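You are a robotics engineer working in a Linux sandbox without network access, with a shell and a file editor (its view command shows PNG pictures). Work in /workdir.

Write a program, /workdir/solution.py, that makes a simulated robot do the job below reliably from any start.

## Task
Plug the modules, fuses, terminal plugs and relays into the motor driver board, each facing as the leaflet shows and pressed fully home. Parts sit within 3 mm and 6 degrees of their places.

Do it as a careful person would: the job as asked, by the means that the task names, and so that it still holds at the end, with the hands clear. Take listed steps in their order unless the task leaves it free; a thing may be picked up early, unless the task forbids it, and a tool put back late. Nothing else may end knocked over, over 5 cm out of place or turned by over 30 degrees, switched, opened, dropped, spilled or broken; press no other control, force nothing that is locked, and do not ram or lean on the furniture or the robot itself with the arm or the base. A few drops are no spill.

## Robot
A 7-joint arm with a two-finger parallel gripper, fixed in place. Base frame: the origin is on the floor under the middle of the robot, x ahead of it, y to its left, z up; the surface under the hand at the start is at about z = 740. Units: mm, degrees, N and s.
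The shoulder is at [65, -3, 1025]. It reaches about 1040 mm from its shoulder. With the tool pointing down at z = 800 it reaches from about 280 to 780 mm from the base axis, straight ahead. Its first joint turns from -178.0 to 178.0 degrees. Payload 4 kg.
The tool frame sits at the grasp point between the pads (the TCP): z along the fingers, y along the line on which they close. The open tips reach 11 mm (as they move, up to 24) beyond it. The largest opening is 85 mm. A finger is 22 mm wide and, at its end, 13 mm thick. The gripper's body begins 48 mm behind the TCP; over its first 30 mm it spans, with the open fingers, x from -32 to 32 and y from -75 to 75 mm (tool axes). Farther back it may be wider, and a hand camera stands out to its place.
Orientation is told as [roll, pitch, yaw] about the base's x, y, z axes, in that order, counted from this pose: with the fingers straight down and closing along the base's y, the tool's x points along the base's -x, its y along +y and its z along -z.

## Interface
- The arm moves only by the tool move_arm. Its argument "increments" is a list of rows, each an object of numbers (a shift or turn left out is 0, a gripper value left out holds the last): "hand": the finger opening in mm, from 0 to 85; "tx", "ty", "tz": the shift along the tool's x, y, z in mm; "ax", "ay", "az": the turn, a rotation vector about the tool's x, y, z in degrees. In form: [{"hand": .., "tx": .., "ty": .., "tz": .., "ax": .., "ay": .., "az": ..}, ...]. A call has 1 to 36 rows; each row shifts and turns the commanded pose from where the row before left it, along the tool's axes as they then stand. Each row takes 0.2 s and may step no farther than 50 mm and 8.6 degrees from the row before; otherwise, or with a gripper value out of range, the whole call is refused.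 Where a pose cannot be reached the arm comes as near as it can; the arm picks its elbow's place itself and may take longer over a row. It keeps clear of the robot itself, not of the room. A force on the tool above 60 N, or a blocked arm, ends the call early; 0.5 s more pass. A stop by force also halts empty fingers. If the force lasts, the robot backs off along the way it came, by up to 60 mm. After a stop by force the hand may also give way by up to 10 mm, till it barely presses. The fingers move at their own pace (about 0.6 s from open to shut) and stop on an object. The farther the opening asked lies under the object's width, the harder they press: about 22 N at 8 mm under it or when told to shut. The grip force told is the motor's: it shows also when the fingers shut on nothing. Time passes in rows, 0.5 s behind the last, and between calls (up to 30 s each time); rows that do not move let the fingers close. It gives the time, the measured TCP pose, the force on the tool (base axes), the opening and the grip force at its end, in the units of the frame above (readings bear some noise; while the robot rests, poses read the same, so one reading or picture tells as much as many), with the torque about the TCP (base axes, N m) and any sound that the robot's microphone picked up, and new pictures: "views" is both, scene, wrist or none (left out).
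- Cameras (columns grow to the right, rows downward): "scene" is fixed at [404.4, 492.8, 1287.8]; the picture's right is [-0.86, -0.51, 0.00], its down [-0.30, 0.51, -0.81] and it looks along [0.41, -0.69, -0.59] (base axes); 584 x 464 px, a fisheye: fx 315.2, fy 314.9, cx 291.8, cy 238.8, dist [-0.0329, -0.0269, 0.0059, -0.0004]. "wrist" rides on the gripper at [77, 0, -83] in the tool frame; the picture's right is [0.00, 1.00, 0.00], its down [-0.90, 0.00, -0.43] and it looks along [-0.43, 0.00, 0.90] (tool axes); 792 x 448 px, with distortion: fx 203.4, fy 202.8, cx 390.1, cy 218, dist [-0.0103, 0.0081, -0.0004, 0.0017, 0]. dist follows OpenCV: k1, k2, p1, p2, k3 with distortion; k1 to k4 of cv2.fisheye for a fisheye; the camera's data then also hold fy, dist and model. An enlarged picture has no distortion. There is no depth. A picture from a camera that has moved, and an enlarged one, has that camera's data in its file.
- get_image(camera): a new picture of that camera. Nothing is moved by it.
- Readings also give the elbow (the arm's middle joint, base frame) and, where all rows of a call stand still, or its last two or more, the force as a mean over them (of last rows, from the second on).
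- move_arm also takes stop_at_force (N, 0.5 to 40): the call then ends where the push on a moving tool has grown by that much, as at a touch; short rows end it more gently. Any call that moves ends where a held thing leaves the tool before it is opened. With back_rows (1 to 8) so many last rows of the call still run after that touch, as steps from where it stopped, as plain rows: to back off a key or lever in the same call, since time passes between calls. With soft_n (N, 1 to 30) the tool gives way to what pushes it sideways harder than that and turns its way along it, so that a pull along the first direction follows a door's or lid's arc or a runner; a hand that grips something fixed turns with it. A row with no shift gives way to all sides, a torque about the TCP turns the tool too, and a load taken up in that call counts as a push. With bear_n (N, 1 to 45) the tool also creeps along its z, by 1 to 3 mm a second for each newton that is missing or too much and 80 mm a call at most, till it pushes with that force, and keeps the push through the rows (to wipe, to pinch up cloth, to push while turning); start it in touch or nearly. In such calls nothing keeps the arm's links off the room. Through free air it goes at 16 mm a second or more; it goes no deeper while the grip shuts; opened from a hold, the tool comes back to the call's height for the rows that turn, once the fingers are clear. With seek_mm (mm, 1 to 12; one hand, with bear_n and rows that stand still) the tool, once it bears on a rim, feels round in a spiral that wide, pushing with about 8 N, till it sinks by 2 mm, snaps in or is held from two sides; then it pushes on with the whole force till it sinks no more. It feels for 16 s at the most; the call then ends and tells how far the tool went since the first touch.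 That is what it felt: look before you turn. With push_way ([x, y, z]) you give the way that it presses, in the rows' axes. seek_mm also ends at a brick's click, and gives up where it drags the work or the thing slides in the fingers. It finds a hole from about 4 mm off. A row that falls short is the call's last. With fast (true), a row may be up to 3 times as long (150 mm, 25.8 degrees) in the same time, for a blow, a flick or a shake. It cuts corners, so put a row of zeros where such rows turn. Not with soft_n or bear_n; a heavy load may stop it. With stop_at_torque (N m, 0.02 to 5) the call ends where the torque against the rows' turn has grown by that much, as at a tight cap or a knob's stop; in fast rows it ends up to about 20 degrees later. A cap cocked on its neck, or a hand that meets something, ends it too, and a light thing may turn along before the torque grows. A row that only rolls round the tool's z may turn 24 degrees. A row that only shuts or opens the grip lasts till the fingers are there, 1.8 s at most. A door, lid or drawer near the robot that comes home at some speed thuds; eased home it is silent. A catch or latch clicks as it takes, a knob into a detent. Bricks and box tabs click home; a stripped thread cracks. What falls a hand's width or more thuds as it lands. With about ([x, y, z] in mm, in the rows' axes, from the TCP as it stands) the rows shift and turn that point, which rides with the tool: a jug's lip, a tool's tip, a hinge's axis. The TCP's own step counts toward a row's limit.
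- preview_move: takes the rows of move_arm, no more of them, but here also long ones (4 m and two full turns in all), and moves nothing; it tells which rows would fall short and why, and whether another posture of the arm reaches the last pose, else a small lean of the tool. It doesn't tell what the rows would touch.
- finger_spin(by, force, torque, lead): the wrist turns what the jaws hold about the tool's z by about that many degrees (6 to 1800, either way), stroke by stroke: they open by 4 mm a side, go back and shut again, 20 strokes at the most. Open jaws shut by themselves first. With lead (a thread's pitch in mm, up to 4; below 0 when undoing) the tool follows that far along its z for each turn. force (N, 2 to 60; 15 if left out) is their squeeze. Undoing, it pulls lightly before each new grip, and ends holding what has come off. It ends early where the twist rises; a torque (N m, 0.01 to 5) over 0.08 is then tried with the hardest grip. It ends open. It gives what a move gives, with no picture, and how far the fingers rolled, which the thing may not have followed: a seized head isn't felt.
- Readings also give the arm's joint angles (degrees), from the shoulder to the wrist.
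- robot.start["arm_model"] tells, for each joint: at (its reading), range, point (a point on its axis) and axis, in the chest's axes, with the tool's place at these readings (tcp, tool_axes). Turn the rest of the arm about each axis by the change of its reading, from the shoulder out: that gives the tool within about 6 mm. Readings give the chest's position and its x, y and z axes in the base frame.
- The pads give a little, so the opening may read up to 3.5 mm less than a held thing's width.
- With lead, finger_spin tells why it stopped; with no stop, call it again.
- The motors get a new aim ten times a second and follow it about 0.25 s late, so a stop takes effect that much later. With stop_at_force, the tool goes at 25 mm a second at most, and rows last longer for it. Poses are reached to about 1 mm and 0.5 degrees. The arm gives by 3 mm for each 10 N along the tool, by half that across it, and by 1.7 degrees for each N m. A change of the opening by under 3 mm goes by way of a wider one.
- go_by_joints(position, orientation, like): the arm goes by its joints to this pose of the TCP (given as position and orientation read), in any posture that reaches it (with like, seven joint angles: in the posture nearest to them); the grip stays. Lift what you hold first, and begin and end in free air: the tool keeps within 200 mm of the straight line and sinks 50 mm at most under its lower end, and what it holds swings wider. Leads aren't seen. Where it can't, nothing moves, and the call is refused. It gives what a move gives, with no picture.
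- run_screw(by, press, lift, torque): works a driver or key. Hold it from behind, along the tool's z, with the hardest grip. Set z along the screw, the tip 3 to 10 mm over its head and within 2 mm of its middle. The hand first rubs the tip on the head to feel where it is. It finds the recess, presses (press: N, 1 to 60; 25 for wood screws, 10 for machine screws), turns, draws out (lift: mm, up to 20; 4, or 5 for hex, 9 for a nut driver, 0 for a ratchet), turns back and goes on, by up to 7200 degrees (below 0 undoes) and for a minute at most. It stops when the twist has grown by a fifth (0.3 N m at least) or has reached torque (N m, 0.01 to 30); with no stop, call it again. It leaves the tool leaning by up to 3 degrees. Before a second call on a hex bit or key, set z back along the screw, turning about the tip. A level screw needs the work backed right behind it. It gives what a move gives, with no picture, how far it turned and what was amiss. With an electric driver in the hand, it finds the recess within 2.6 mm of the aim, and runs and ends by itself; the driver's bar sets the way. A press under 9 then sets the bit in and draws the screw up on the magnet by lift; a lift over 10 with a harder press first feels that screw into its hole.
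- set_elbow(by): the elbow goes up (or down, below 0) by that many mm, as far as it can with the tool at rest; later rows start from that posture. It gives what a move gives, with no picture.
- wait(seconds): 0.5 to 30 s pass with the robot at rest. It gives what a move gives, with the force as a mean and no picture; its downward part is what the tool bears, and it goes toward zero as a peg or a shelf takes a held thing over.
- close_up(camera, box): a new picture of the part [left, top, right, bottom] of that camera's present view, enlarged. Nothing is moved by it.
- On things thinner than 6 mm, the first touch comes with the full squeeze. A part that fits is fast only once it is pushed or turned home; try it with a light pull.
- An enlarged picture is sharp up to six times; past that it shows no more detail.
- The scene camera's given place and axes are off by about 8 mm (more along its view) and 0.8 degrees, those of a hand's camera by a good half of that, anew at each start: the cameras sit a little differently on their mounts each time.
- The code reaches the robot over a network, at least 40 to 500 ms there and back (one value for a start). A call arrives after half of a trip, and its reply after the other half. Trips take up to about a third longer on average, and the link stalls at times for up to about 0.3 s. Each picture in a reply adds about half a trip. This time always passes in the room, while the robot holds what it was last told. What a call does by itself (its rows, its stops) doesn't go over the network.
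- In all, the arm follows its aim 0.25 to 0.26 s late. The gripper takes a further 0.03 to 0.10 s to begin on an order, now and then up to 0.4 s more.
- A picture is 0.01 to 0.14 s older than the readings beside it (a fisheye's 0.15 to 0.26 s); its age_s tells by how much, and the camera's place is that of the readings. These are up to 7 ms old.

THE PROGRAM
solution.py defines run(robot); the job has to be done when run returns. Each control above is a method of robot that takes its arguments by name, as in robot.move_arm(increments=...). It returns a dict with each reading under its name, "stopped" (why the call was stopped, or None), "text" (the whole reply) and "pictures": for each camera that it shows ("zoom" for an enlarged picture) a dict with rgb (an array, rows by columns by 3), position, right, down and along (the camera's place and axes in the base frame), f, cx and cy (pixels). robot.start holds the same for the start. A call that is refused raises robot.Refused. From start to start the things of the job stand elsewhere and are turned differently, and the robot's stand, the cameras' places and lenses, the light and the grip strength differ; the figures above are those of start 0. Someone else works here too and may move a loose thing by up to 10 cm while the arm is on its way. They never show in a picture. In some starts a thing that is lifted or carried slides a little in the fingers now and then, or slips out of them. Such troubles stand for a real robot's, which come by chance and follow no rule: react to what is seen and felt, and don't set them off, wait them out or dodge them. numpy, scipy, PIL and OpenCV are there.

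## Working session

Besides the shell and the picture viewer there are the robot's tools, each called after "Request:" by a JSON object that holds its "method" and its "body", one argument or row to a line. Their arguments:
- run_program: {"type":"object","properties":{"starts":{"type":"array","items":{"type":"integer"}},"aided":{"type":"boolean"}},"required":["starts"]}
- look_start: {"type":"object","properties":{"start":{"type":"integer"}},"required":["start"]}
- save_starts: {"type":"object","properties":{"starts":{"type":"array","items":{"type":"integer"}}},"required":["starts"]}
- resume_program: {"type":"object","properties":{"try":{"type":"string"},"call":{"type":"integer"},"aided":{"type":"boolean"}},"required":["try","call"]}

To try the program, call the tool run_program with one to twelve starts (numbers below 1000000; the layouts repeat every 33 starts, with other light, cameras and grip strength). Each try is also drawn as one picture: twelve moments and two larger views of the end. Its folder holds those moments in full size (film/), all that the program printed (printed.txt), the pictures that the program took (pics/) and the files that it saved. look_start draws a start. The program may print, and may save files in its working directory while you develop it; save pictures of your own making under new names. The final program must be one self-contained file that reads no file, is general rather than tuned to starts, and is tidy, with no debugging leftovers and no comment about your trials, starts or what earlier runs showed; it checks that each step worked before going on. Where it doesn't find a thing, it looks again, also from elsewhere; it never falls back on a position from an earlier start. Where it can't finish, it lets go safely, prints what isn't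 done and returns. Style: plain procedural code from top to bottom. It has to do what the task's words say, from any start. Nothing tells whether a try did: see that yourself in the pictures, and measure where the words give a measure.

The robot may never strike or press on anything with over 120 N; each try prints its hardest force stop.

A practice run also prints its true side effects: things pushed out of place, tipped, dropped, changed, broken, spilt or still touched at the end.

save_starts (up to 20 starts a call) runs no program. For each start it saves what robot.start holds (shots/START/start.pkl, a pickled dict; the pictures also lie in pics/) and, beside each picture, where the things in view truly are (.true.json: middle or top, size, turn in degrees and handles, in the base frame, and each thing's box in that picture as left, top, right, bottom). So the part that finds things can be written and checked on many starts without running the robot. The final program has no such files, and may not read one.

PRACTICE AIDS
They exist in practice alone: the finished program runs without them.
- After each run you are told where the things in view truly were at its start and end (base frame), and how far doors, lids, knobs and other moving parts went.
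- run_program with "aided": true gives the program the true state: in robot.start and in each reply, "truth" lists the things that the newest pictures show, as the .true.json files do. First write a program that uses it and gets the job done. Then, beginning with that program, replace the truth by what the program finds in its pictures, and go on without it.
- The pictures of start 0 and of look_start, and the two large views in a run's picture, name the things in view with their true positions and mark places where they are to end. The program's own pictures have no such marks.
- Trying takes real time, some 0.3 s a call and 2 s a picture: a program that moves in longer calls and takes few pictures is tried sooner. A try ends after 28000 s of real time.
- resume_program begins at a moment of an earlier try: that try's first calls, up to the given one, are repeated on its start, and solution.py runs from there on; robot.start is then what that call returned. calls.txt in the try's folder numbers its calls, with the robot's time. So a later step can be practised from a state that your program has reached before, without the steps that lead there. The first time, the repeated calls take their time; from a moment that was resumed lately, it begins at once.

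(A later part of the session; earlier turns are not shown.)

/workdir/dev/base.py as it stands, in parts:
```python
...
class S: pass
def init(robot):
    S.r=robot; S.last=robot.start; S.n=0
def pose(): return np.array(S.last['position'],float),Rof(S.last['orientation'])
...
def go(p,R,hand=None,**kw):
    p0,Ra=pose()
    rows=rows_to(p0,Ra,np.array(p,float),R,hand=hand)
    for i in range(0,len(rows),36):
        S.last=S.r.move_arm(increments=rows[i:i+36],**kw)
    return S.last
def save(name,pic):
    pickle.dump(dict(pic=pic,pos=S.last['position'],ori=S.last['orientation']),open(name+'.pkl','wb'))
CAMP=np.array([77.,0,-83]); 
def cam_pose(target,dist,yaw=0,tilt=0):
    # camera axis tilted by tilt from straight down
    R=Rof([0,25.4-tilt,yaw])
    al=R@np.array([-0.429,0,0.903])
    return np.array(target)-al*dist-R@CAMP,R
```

View /workdir/runs/002_start3/pics/002_zoom.png

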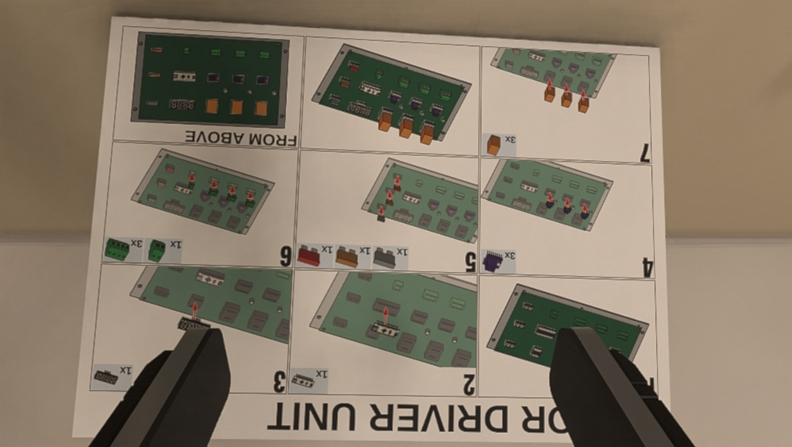

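View /workdir/runs/002_start3/pics/014_zoom.png

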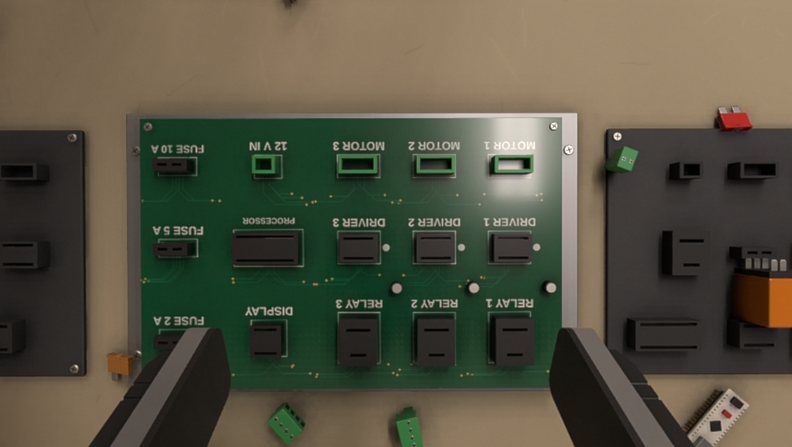

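View /workdir/runs/002_start3/pics/012_wrist.png

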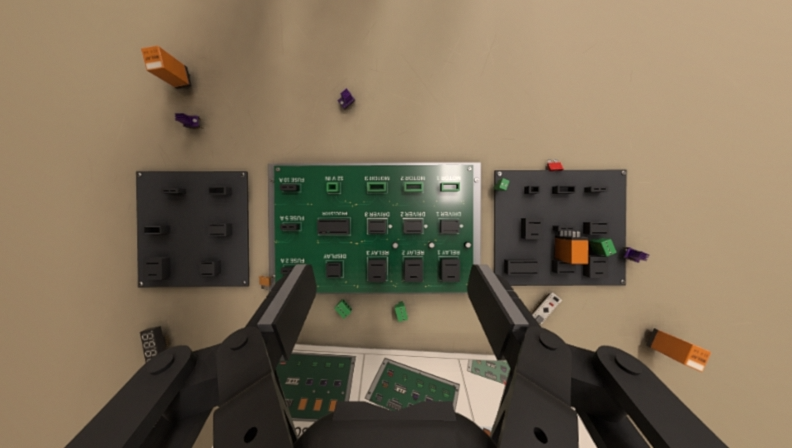

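```bash
cd /workdir; cat > dev/leaf.py <<'EOF'
import cv2,numpy as np,pickle
F=900
can=np.zeros((1100,1600,3),np.uint8)
for i in range(9):
    p=pickle.load(open(f'runs/002_start3/leafz{i}.pkl','rb'))['pic']
    s=F/p['f']
    M=np.array([[s,0,760-s*p['cx']],[0,s,500-s*p['cy']]])
    w=cv2.warpAffine(p['rgb'],M,(1600,1100),flags=cv2.INTER_CUBIC)
    m=cv2.erode(cv2.warpAffine(np.ones(p['rgb'].shape[:2],np.uint8),M,(1600,1100)),np.ones((5,5)))>0
    can[m]=w[m]
can=can[::-1,::-1,::-1][100:1080,200:1500]
cv2.imwrite('m.png',cv2.resize(can,None,fx=1.3,fy=1.3,interpolation=cv2.INTER_CUBIC))
EOF
python3 dev/leaf.py
```

```text
(no output)
```

View /workdir/m.png

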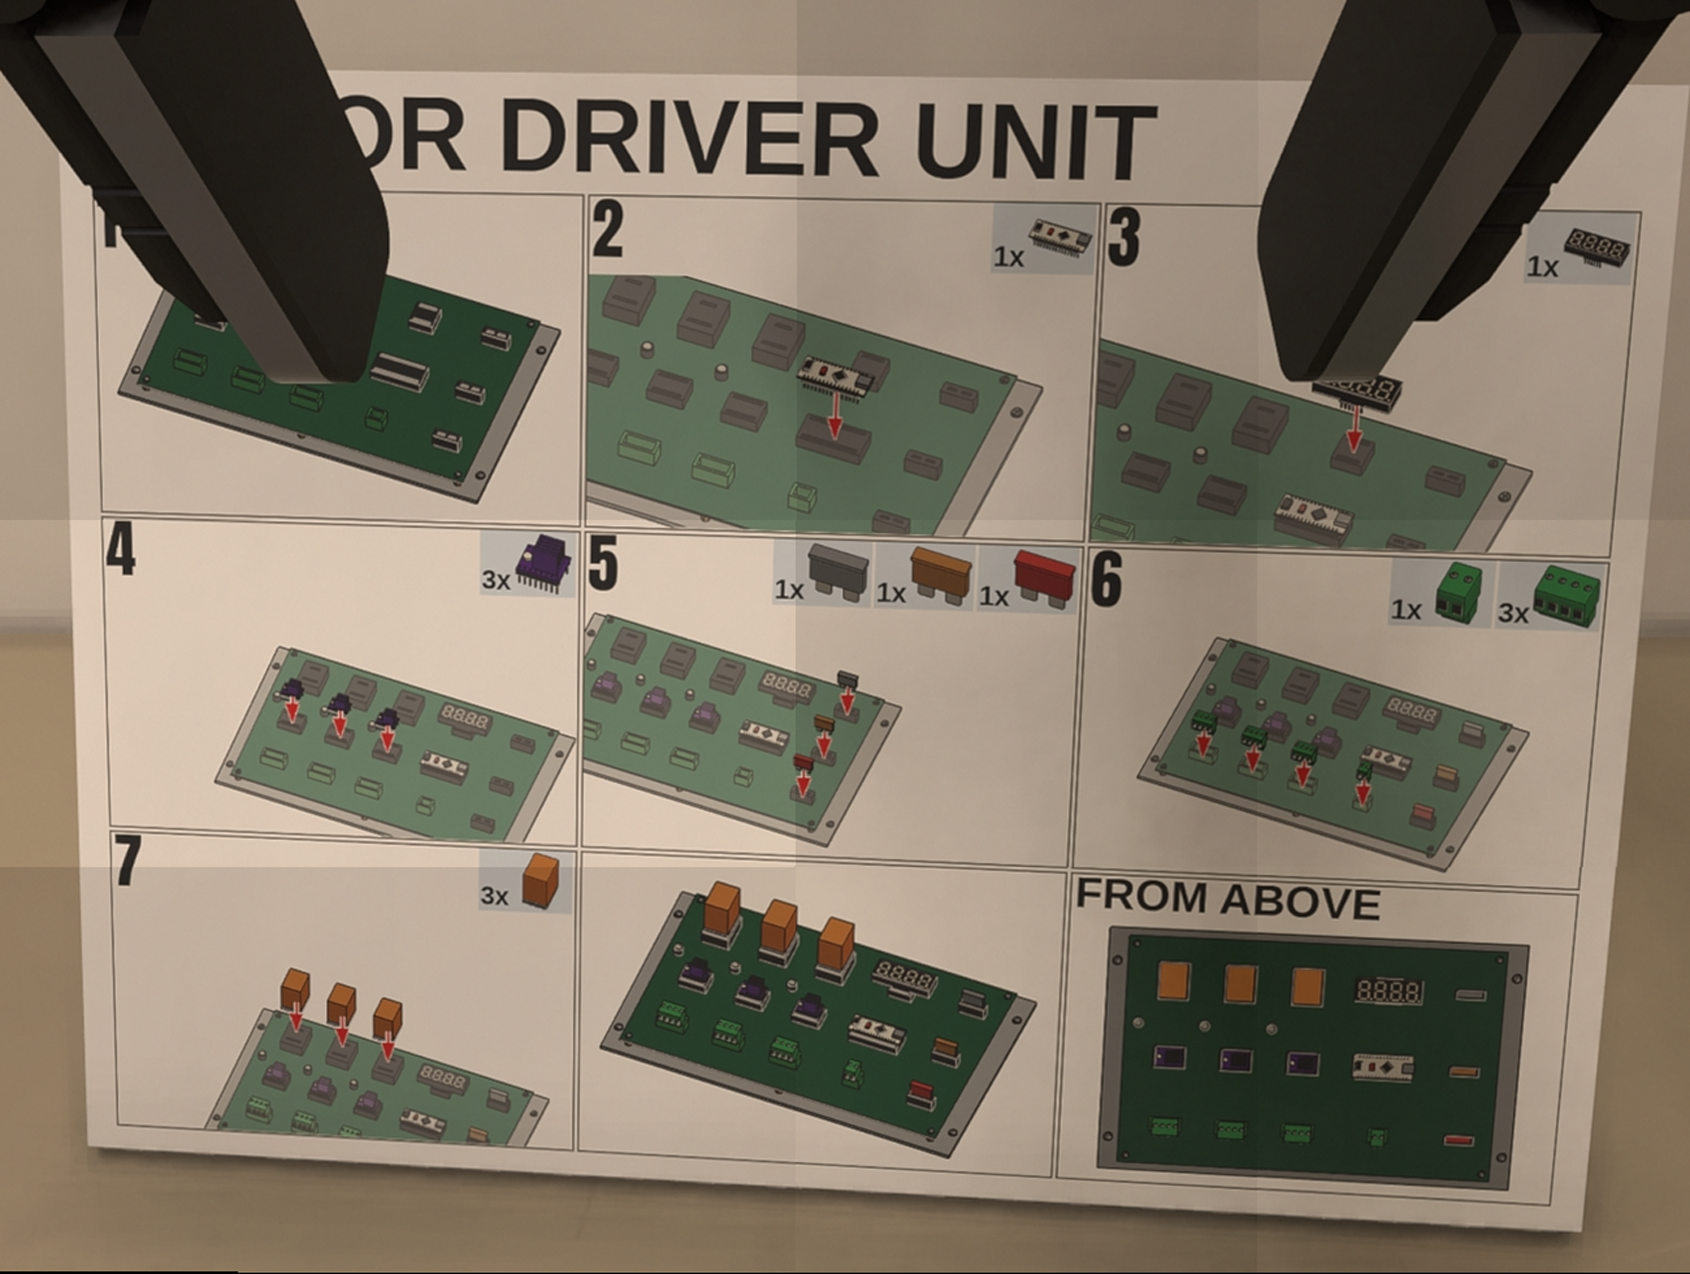

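```bash
cd /workdir; cat >> dev/base.py <<'EOF'
CAMR=np.array([[0,1,0],[-0.9033,0,-0.429],[-0.429,0,0.9033]])
def zoom_at(P,mag=6):
    p,R=pose(); w=S.r.start['pictures']['wrist']
    c=CAMR@(R.T@(np.array(P)-p)-CAMP)
    u=w['cx']+w['f']*c[0]/c[2]; v=w['cy']+w['f']*c[1]/c[2]
    a,b=396/mag,224/mag
    u=np.clip(u,a,792-a); v=np.clip(v,b,448-b)
    z=S.r.close_up(camera='wrist',box=[int(round(u-a)),int(round(v-b)),int(round(u+a)),int(round(v+b))])
    S.last=dict(S.last); 
    return z['pictures']['zoom']
def still(n=2): S.last=S.r.move_arm(increments=[{}]*n)
EOF
cat dev/base.py > solution.py; cat >> solution.py <<'EOF'
def run(robot):
    init(robot)
    T=robot.start['truth']
    t0=time.time()
    for i,t in enumerate(T):
        if t['name']=='leaflet': continue
        c=np.array(t['centre']); az=np.degrees(np.arctan2(c[1],c[0]))
        for j,(d,y,ti) in enumerate([(170,0,0),(190,-40,58),(190,40,58)]):
            if j==0 and c[0]>690 and abs(c[1])<280: ti=20
            p,R=cam_pose(c,d,az+y,ti)
            if j==0:
                p0,Ra=pose(); go([p0[0],p0[1],900],Ra)
                go([p[0],p[1],900],R)
            go(p,R); still()
            save('p%02d_%d'%(i,j),zoom_at(c))
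        print(i,t,time.time()-t0)
EOF
```

```text
(no output)
```

Request:
{"method": "run_program", "body": {
  "starts": [3],
  "aided": true
}}

```text
start 3: the program ran to its end; ended at 222 s after 165 calls; force stops 0; side effects: none; picture: runs/003_start3/film.png
truly, at the start (base frame, mm): plug-in relay middle [725.0, 377.0, 761.0], turned -113.0 degrees; plug-in relay middle [590.0, 247.0, 758.0], turned 90.0 degrees; plug-in relay middle [349.0, -297.0, 761.0], turned -78.0 degrees; stepper driver middle [603.0, 339.0, 755.0], turned -114.0 degrees; stepper driver middle [381.0, -64.0, 751.0], turned 130.0 degrees; stepper driver middle [411.0, -285.0, 751.0], turned -88.0 degrees; wide terminal plug middle [591.0, 294.0, 754.0], turned -158.0 degrees; wide terminal plug middle [677.0, -68.0, 750.0], turned -139.0 degrees; wide terminal plug middle [683.0, 13.0, 750.0], turned 14.0 degrees; display module middle [729.0, -336.0, 749.0], turned -169.0 degrees; processor module middle [680.0, 221.0, 747.0], turned -40.0 degrees; narrow terminal plug middle [504.0, 153.0, 754.0], turned -111.0 degrees; red blade fuse middle [473.0, 236.0, 744.0], turned 92.0 degrees; brown blade fuse middle [644.0, -185.0, 745.0], turned -93.0 degrees; grey blade fuse middle [684.0, 152.0, 742.0], turned -120.0 degrees; leaflet middle [840.0, 22.0, 873.0], turned -93.0 degrees
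truly, at the end (base frame, mm): plug-in relay middle [725.0, 377.0, 761.0], turned -113.0 degrees; plug-in relay middle [590.0, 247.0, 758.0], turned 90.0 degrees; plug-in relay middle [349.0, -297.0, 761.0], turned -78.0 degrees; stepper driver middle [603.0, 339.0, 755.0], turned -114.0 degrees; stepper driver middle [381.0, -64.0, 751.0], turned 130.0 degrees; stepper driver middle [411.0, -285.0, 751.0], turned -88.0 degrees; wide terminal plug middle [591.0, 294.0, 754.0], turned -158.0 degrees; wide terminal plug middle [677.0, -68.0, 750.0], turned -139.0 degrees; wide terminal plug middle [683.0, 13.0, 750.0], turned 14.0 degrees; display module middle [729.0, -336.0, 749.0], turned -169.0 degrees; processor module middle [680.0, 221.0, 747.0], turned -40.0 degrees; narrow terminal plug middle [504.0, 153.0, 754.0], turned -111.0 degrees; red blade fuse middle [473.0, 236.0, 744.0], turned 92.0 degrees; brown blade fuse middle [644.0, -185.0, 745.0], turned -93.0 degrees; grey blade fuse middle [684.0, 152.0, 742.0], turned -120.0 degrees; leaflet middle [840.0, 22.0, 873.0], turned -93.0 degrees
0 {'name': 'plug-in relay', 'centre': [725.0, 377.0, 761.0], 'size': [22.0, 28.0, 42.0], 'yaw': -113.0, 'tilt': 0, 'foot_top_z': [740.0, 782.0]} 11.720414161682129
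1 {'name': 'plug-in relay', 'centre': [590.0, 247.0, 758.0], 'size': [22.0, 28.0, 42.0], 'yaw': 90.0, 'tilt': 90, 'foot_top_z': [744.0, 772.0]} 22.920851469039917
2 {'name': 'plug-in relay', 'centre': [349.0, -297.0, 761.0], 'size': [22.0, 28.0, 42.0], 'yaw': -78.0, 'tilt': 0, 'foot_top_z': [740.0, 782.0]} 34.31741189956665
3 {'name': 'stepper driver', 'centre': [603.0, 339.0, 755.0], 'size': [20.0, 16.0, 22.0], 'yaw': -114.0, 'tilt': 0, 'foot_top_z': [744.0, 766.0]} 48.57278347015381
4 {'name': 'stepper driver', 'centre': [381.0, -64.0, 751.0], 'size': [20.0, 16.0, 22.0], 'yaw': 130.0, 'tilt': 0, 'foot_top_z': [740.0, 762.0]} 61.443689823150635
5 {'name': 'stepper driver', 'centre': [411.0, -285.0, 751.0], 'size': [20.0, 16.0, 22.0], 'yaw': -88.0, 'tilt': 0, 'foot_top_z': [740.0, 762.0]} 74.7726354598999
6 {'name': 'wide terminal plug', 'centre': [591.0, 294.0, 754.0], 'size': [20.0, 14.0, 20.0], 'yaw': -158.0, 'tilt': 0, 'foot_top_z': [744.0, 764.0]} 89.8341805934906
7 {'name': 'wide terminal plug', 'centre': [677.0, -68.0, 750.0], 'size': [20.0, 14.0, 20.0], 'yaw': -139.0, 'tilt': 0, 'foot_top_z': [740.0, 760.0]} 103.31518697738647
8 {'name': 'wide terminal plug', 'centre': [683.0, 13.0, 750.0], 'size': [20.0, 14.0, 20.0], 'yaw': 14.0, 'tilt': 0, 'foot_top_z': [740.0, 760.0]} 117.11651492118835
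9 {'name': 'display module', 'centre': [729.0, -336.0, 749.0], 'size': [50.0, 19.0, 18.0], 'yaw': -169.0, 'tilt': 0, 'foot_top_z': [740.0, 757.0]} 130.07840991020203
10 {'name': 'processor module', 'centre': [680.0, 221.0, 747.0], 'size': [46.0, 18.0, 14.0], 'yaw': -40.0, 'tilt': 0, 'foot_top_z': [740.0, 754.0]} 142.987975358963
11 {'name': 'narrow terminal plug', 'centre': [504.0, 153.0, 754.0], 'size': [10.0, 14.0, 20.0], 'yaw': -111.0, 'tilt': 0, 'foot_top_z': [744.0, 764.0]} 157.20038723945618
12 {'name': 'red blade fuse', 'centre': [473.0, 236.0, 744.0], 'size': [19.0, 5.0, 19.0], 'yaw': 92.0, 'tilt': 68, 'foot_top_z': [738.0, 750.0]} 168.53734302520752
13 {'name': 'brown blade fuse', 'centre': [644.0, -185.0, 745.0], 'size': [19.0, 5.0, 19.0], 'yaw': -93.0, 'tilt': 86, 'foot_top_z': [739.0, 751.0]} 182.30295252799988
14 {'name': 'grey blade fuse', 'centre': [684.0, 152.0, 742.0], 'size': [19.0, 5.0, 19.0], 'yaw': -120.0, 'tilt': 87, 'foot_top_z': [739.0, 745.0]} 196.22665691375732
```

```bash
cd /workdir; cat > dev/mont.py <<'EOF'
import cv2,numpy as np,pickle,sys
def load(f):
    if f.endswith('.pkl'): return pickle.load(open(f,'rb'))['pic']['rgb'][:,:,::-1].copy()
    return cv2.imread(f)
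def mont(ims,cols,out='/workdir/m.png'):
    h=max(i.shape[0] for i in ims); w=max(i.shape[1] for i in ims)
    rows=(len(ims)+cols-1)//cols
    can=np.zeros((rows*h,cols*w,3),np.uint8)
    for k,i in enumerate(ims): can[k//cols*h:k//cols*h+i.shape[0],k%cols*w:k%cols*w+i.shape[1]]=i
    cv2.imwrite(out,can)
EOF
python3 -c "
import sys; sys.path.insert(0,'dev')
from mont import *
ims=[load(f'runs/003_start3/p{i:02d}_{j}.pkl')[::-1,::-1][50:400,200:590] for i in [0,1,3,4,5,9,10,2] for j in range(3)]
mont(ims[:12],4,'m.png'); mont(ims[12:],4,'m2.png')
ims=[load(f'runs/003_start3/p{i:02d}_{j}.pkl')[::-1,::-1][100:350,270:520] for i in [6,7,8,11,12,13,14] for j in range(3)]
mont(ims,6,'m3.png')
"
```

```text
(no output)
```

View /workdir/m.png

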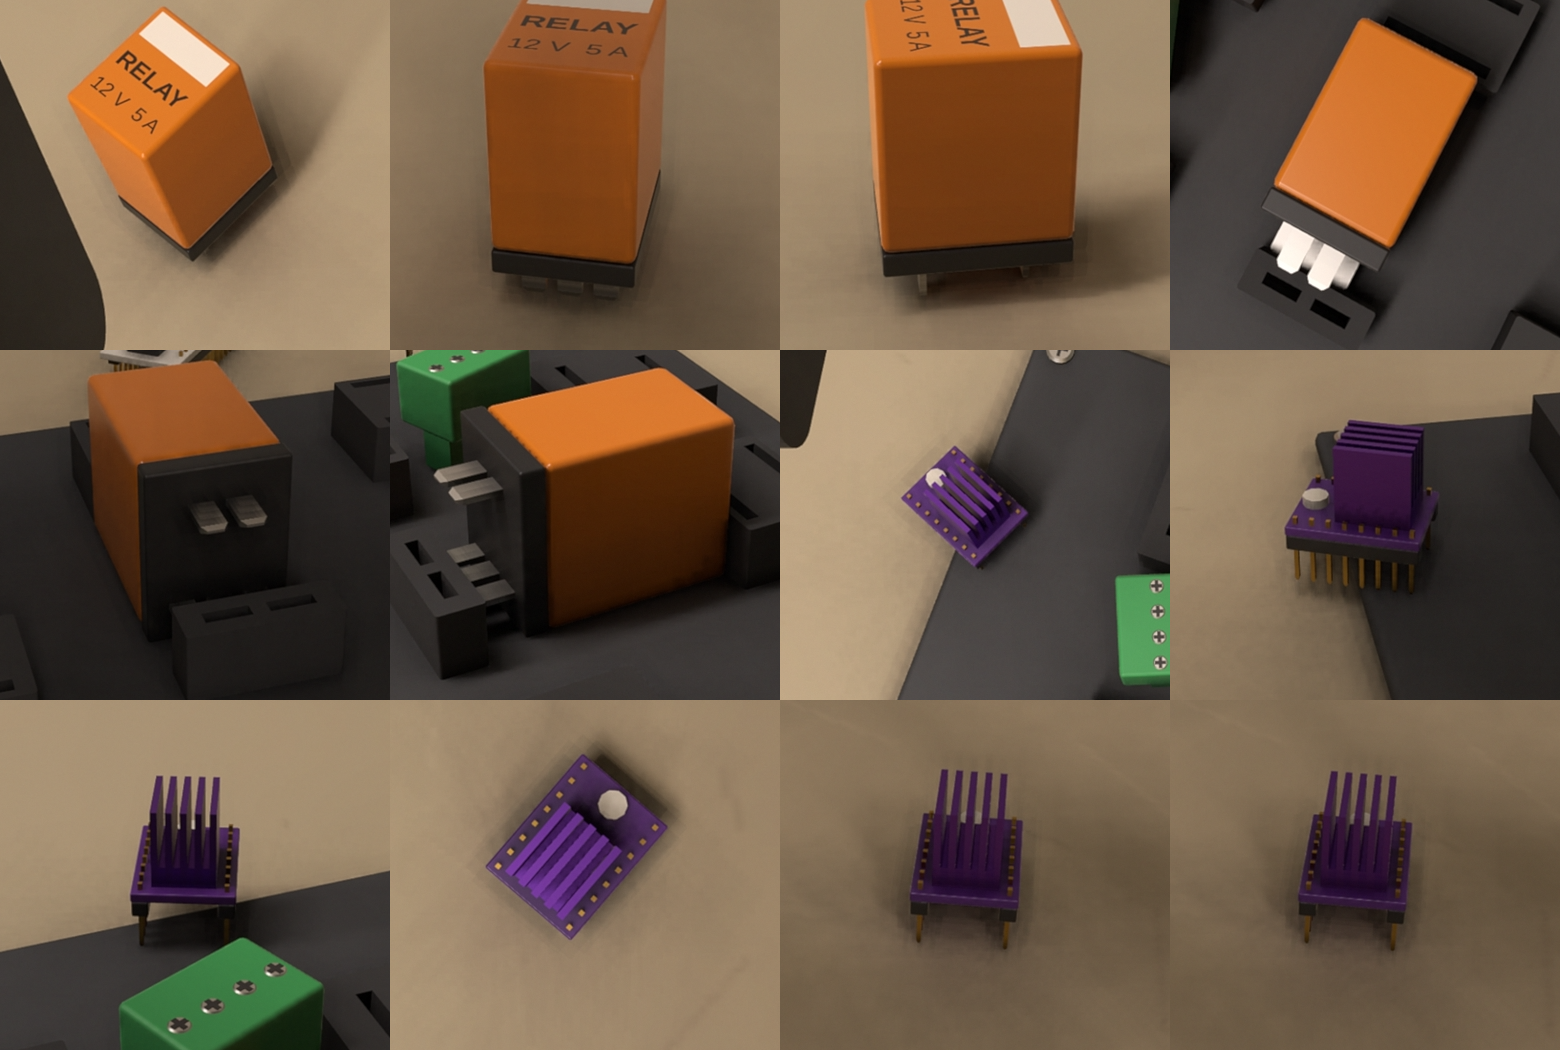

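View /workdir/m2.png

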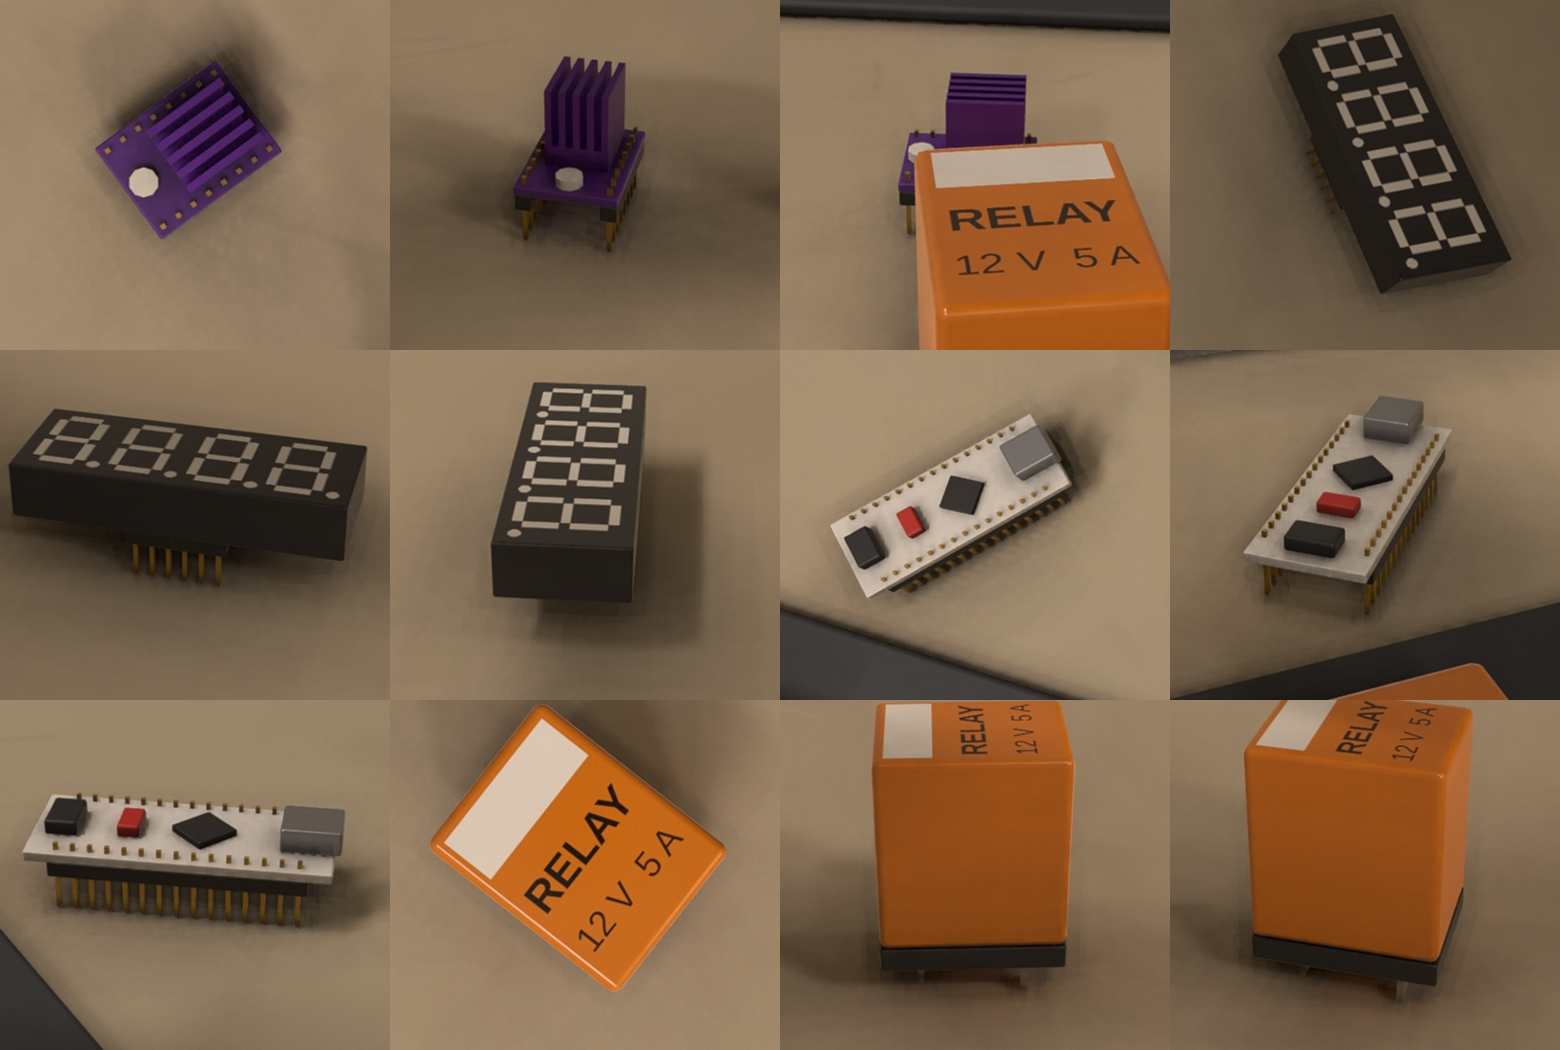

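View /workdir/m3.png

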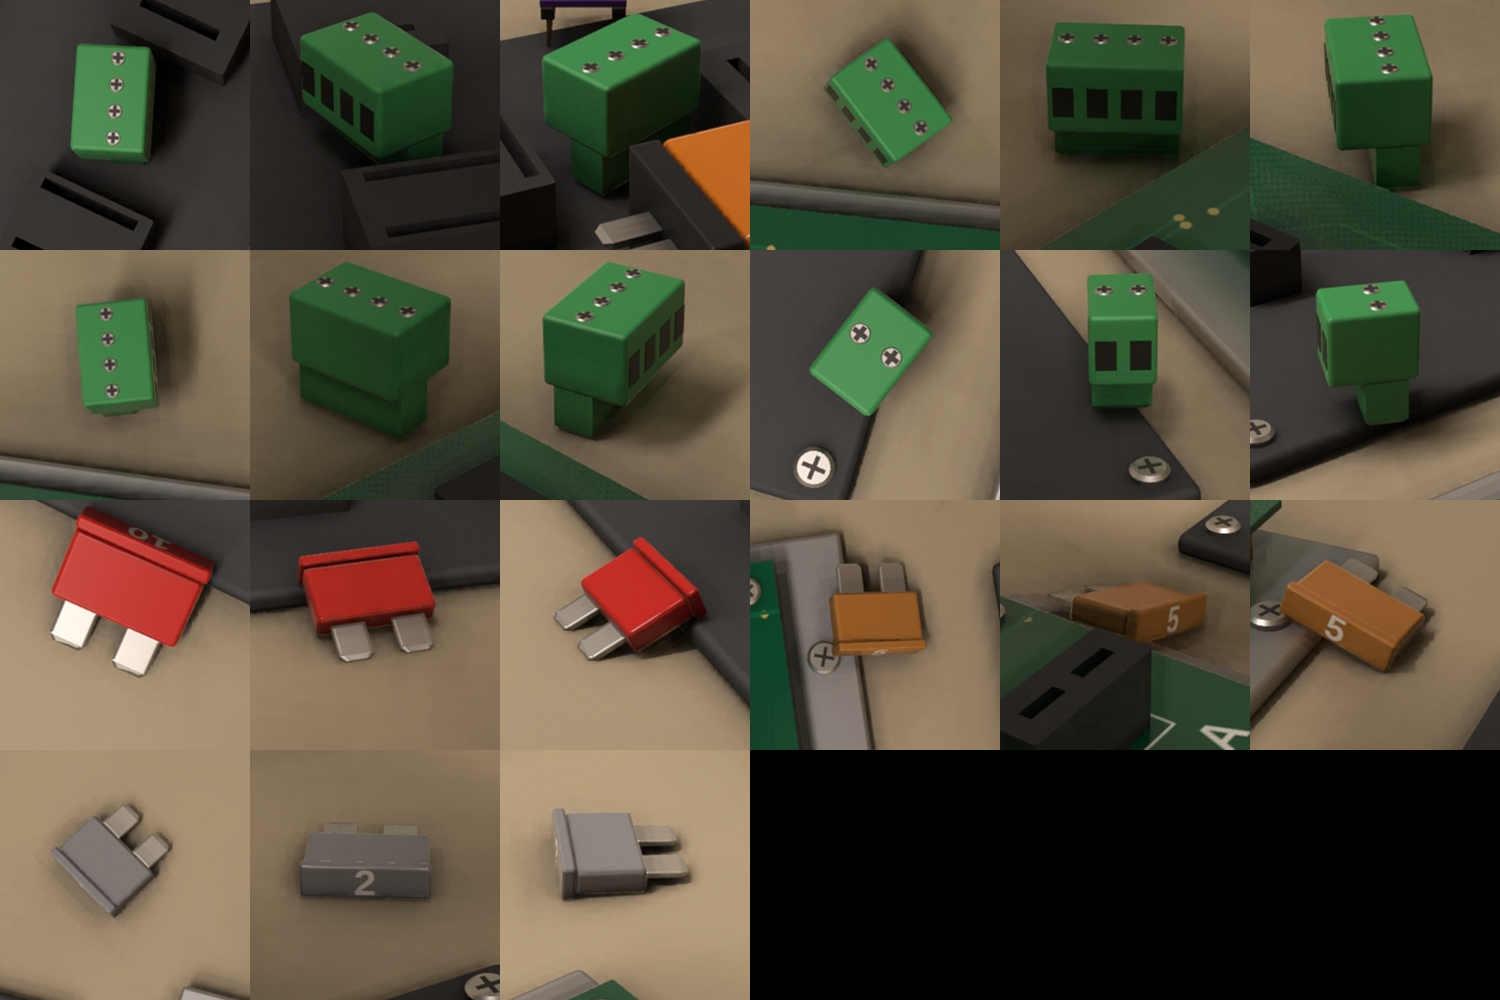

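```bash
cd /workdir; python3 -c "
import json,pickle,numpy as np
A=[]
for i in range(20):
    d=json.load(open(f'shots/{i}/pics/000_scene.true.json'))['things']
    w=json.load(open(f'shots/{i}/pics/000_wrist.true.json'))['things']
    s=[]
    for t in d:
        n=t['name']
        if n=='leaflet': s.append('LEAF%s %s'%(t['centre'][:2],t['yaw'])); continue
        A.append(t['centre'])
        f='fuse' in n
        if (f and (t['tilt']!=87 or t['centre'][2]>743)) or (not f and t['tilt']!=0): s.append('%s t%d z%d-%d'%(n.replace('terminal ','').replace('blade ','').replace(' module','').replace('plug-in ','').replace('stepper ',''),t['tilt'],*t['foot_top_z']))
    c=np.array([t['centre'] for t in d if t['name']!='leaflet'])[:,:2]
    D=np.linalg.norm(c[:,None]-c,axis=2)+1e3*np.eye(len(c))
    print(i,'mind %d'%D.min(),'; '.join(s))
A=np.array(A); print(A.min(0),A.max(0), np.sort(np.hypot(A[:,0],A[:,1]))[[0,1,2,3,-5,-4,-3,-2,-1]])
"
cat dev/base.py > solution.py; cat >> solution.py <<'EOF'
def run(robot):
    init(robot)
    k=0
    # board: tiles
    for x in (495,550,605):
      for y in (-110,-10,90):
        p,R=cam_pose([x,y,750],190,-60,0)
        if k==0: go([p[0],p[1],950],R)
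        go(p,R); still()
        for d in ([0,0],):
            save('b%02d'%k,zoom_at([x,y,750],5)); k+=1
    for x in (495,550,605):
      for y in (-110,-10,90):
        p,R=cam_pose([x,y,750],190,-45,45)
        go(p,R); still()
        save('b%02d'%k,zoom_at([x,y,750],5)); k+=1
    for yaw,ti in ((-30,0),(-30,35),(-90,35),(-150,35),(-210,35),(-270,35),(-330,35)):
        p,R=cam_pose([550,-10,750],300,yaw,ti)
        go(p,R); still(); print(S.last['joint angles'],S.last['orientation'],S.last['text'][-300:])
        save('b%02d'%k,zoom_at([550,-10,750],2.6)); k+=1
    p,R=cam_pose([550,-10,750],300,-270,25.4)
    go(p,R)
    for h in (85,60,40,30,20,10,0):
        S.last=robot.move_arm(increments=[{'hand':h}]*5); print(h,S.last['opening'])
        p,R=pose()
        save('h%02d'%h,zoom_at(p+R[:,2]*5,2))
EOF
```

```text
0 mind 45 wide plug t90 z744-758; red fuse t87 z743-749
1 mind 65 grey fuse t87 z743-749
2 mind 43 red fuse t87 z743-749
3 mind 46 relay t90 z744-772; red fuse t68 z738-750; brown fuse t86 z739-751; LEAF[840.0, 22.0] -93.0
4 mind 66 relay t90 z740-761; driver t104 z737-757; wide plug t90 z740-759; brown fuse t87 z743-749; grey fuse t87 z743-749; LEAF[845.0, 208.0] -97.0
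5 mind 62 driver t80 z739-764; brown fuse t95 z740-750
6 mind 43 narrow plug t90 z744-754; grey fuse t87 z743-749
7 mind 47 driver t104 z737-757; driver t104 z737-757; wide plug t90 z740-760; wide plug t90 z740-760; narrow plug t111 z740-760; brown fuse t87 z743-749
8 mind 43 relay t77 z738-776; red fuse t87 z743-749; grey fuse t87 z743-749
9 mind 61 wide plug t90 z740-759; processor t178 z739-754; LEAF[862.0, 160.0] -80.0
10 mind 47 display t180 z740-757; processor t9 z739-760; brown fuse t90 z743-749
11 mind 65 driver t104 z737-757; narrow plug t90 z740-750; red fuse t87 z743-749; grey fuse t114 z743-758
12 mind 58 relay t94 z740-768; wide plug t6 z743-766; display t180 z740-757; grey fuse t68 z738-751
13 mind 39 display t10 z741-767; LEAF[859.0, 49.0] -86.0
14 mind 47 driver t90 z741-757; display t24 z732-769; red fuse t105 z740-751
15 mind 71 relay t90 z744-777; wide plug t9 z744-767; LEAF[861.0, 6.0] -93.0
16 mind 56 relay t82 z739-768; driver t101 z738-764; driver t104 z737-757; display t180 z740-757; red fuse t98 z740-748; LEAF[844.0, -41.0] -90.0
17 mind 50 relay t90 z740-761; wide plug t51 z735-758; display t180 z740-757; brown fuse t87 z743-749; grey fuse t87 z743-749
18 mind 58 driver t90 z741-757; driver t104 z737-757; red fuse t98 z740-750; brown fuse t87 z743-749; grey fuse t87 z743-749
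19 mind 43 relay t91 z740-769; driver t99 z738-762; display t180 z740-757
[ 304. -448.  742.] [866. 567. 765.] [325.02461445 365.35051663 368.22954797 370.39708422 896.76975863
 908.0115638  925.58359968 950.82700845 952.56495841]
```

Request:
{"method": "run_program", "body": {
  "starts": [3]
}}

```text
start 3: the program ran to its end; ended at 88 s after 91 calls; force stops 0; side effects: none; picture: runs/004_start3/film.png
truly, at the start (base frame, mm): plug-in relay middle [725.0, 377.0, 761.0], turned -113.0 degrees; plug-in relay middle [590.0, 247.0, 758.0], turned 90.0 degrees; plug-in relay middle [349.0, -297.0, 761.0], turned -78.0 degrees; stepper driver middle [603.0, 339.0, 755.0], turned -114.0 degrees; stepper driver middle [381.0, -64.0, 751.0], turned 130.0 degrees; stepper driver middle [411.0, -285.0, 751.0], turned -88.0 degrees; wide terminal plug middle [591.0, 294.0, 754.0], turned -158.0 degrees; wide terminal plug middle [677.0, -68.0, 750.0], turned -139.0 degrees; wide terminal plug middle [683.0, 13.0, 750.0], turned 14.0 degrees; display module middle [729.0, -336.0, 749.0], turned -169.0 degrees; processor module middle [680.0, 221.0, 747.0], turned -40.0 degrees; narrow terminal plug middle [504.0, 153.0, 754.0], turned -111.0 degrees; red blade fuse middle [473.0, 236.0, 744.0], turned 92.0 degrees; brown blade fuse middle [644.0, -185.0, 745.0], turned -93.0 degrees; grey blade fuse middle [684.0, 152.0, 742.0], turned -120.0 degrees; leaflet middle [840.0, 22.0, 873.0], turned -93.0 degrees
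truly, at the end (base frame, mm): plug-in relay middle [725.0, 377.0, 761.0], turned -113.0 degrees; plug-in relay middle [590.0, 247.0, 758.0], turned 90.0 degrees; plug-in relay middle [349.0, -297.0, 761.0], turned -78.0 degrees; stepper driver middle [381.0, -64.0, 751.0], turned 130.0 degrees; stepper driver middle [411.0, -285.0, 751.0], turned -88.0 degrees; wide terminal plug middle [591.0, 294.0, 754.0], turned -158.0 degrees; wide terminal plug middle [677.0, -68.0, 750.0], turned -139.0 degrees; wide terminal plug middle [683.0, 13.0, 750.0], turned 14.0 degrees; display module middle [729.0, -336.0, 749.0], turned -169.0 degrees; processor module middle [680.0, 221.0, 747.0], turned -40.0 degrees; narrow terminal plug middle [504.0, 153.0, 754.0], turned -111.0 degrees; brown blade fuse middle [644.0, -185.0, 745.0], turned -93.0 degrees; grey blade fuse middle [684.0, 152.0, 742.0], turned -120.0 degrees; leaflet middle [840.0, 22.0, 873.0], turned -93.0 degrees
ce: 0.0
joint angles: [-21.5, 56.4, -37.9, 49.2, 16.0, 102.3, 142.9]
elbow: [380.4, -134.3, 1261.0]
joints allow a turn about the tool's z of: [350.0, -40.0]
chest position: [-0.1, 0.1, 1024.9]
chest axes: [[1.0, 0.0, 0.0], [0.0, 1.0, 0.0], [0.0, 0.0, 1.0]]
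[-20.2, 22.8, -38.0, 108.3, 27.2, 49.9, 118.1] [-0.2, -9.3, -30.0] : [0.03, 0.03, 0.0]
opening: 85.0
finger_force: 0.0
joint angles: [-20.2, 22.8, -38.0, 108.3, 27.2, 49.9, 118.1]
elbow: [207.2, -59.6, 1414.5]
joints allow a turn about the tool's z of: [360.0, -90.0]
chest position: [-0.1, 0.1, 1024.9]
chest axes: [[1.0, 0.0, 0.0], [0.0, 1.0, 0.0], [0.0, 0.0, 1.0]]
[2.2, 34.5, -20.0, 84.6, 22.3, 67.3, 61.4] [0.2, -9.8, -89.9] que: [-0.05, 0.0, -0.01]
opening: 85.0
finger_force: 0.1
joint angles: [2.2, 34.5, -20.0, 84.6, 22.3, 67.3, 61.4]
elbow: [296.3, 4.9, 1376.7]
joints allow a turn about the tool's z of: [300.0, -140.0]
chest position: [-0.1, 0.1, 1024.9]
chest axes: [[1.0, 0.0, 0.0], [0.0, 1.0, 0.0], [0.0, 0.0, 1.0]]
[2.4, 46.7, -6.3, 58.7, 8.2, 83.7, 21.5] [-0.1, -9.5, -149.9] torque: [0.01, -0.05, 0.0]
opening: 85.0
finger_force: 0.1
joint angles: [2.4, 46.7, -6.3, 58.7, 8.2, 83.7, 21.5]
elbow: [367.8, 9.4, 1314.7]
joints allow a turn about the tool's z of: [220.0, -170.0]
chest position: [-0.1, 0.1, 1024.9]
chest axes: [[1.0, 0.0, 0.0], [0.0, 1.0, 0.0], [0.0, 0.0, 1.0]]
[-5.4, 46.8, 4.7, 58.2, -6.9, 84.2, -20.1] [0.0, -9.7, 149.8] e: [0.0, -0.01, -0.05]
opening: 85.0
finger_force: 0.1
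joint angles: [-5.4, 46.8, 4.7, 58.2, -6.9, 84.2, -20.1]
elbow: [365.9, -30.6, 1311.6]
joints allow a turn about the tool's z of: [170.0, -220.0]
chest position: [-0.1, 0.1, 1024.9]
chest axes: [[1.0, 0.0, 0.0], [0.0, 1.0, 0.0], [0.0, 0.0, 1.0]]
[-6.4, 33.8, 16.8, 84.5, -20.1, 67.6, -60.7] [-0.2, -9.9, 90.0] [-0.03, -0.01, 0.02]
opening: 85.0
finger_force: 0.1
joint angles: [-6.4, 33.8, 16.8, 84.5, -20.1, 67.6, -60.7]
elbow: [297.0, -33.2, 1375.3]
joints allow a turn about the tool's z of: [140.0, -300.0]
chest position: [-0.1, 0.1, 1024.9]
chest axes: [[1.0, 0.0, 0.0], [0.0, 1.0, 0.0], [0.0, 0.0, 1.0]]
[13.2, 19.8, 32.5, 110.3, -23.5, 48.4, -117.7] [-0.2, -9.6, 30.2] e: [0.0, 0.0, 0.02]
opening: 85.0
finger_force: 0.1
joint angles: [13.2, 19.8, 32.5, 110.3, -23.5, 48.4, -117.7]
elbow: [203.0, 29.7, 1421.1]
joints allow a turn about the tool's z of: [100.0, -360.0]
chest position: [-0.1, 0.1, 1024.9]
chest axes: [[1.0, 0.0, 0.0], [0.0, 1.0, 0.0], [0.0, 0.0, 1.0]]
85 85.0
60 60.5
40 40.1
30 30.1
20 20.2
10 9.5
0 0.0
```

```bash
cd /workdir; python3 -c "
import sys; sys.path.insert(0,'dev')
from mont import *
ims=[load(f'runs/004_start3/b{i:02d}.pkl') for i in [0,2,3,5,6,8,10,16]]
mont(ims,2,'m.png')
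ims=[cv2.resize(load(f'runs/004_start3/h{i:02d}.pkl'),None,fx=.66,fy=.66) for i in [85,60,40,20,10,0]]
mont(ims,3,'m2.png')
"
```

```text
(no output)
```

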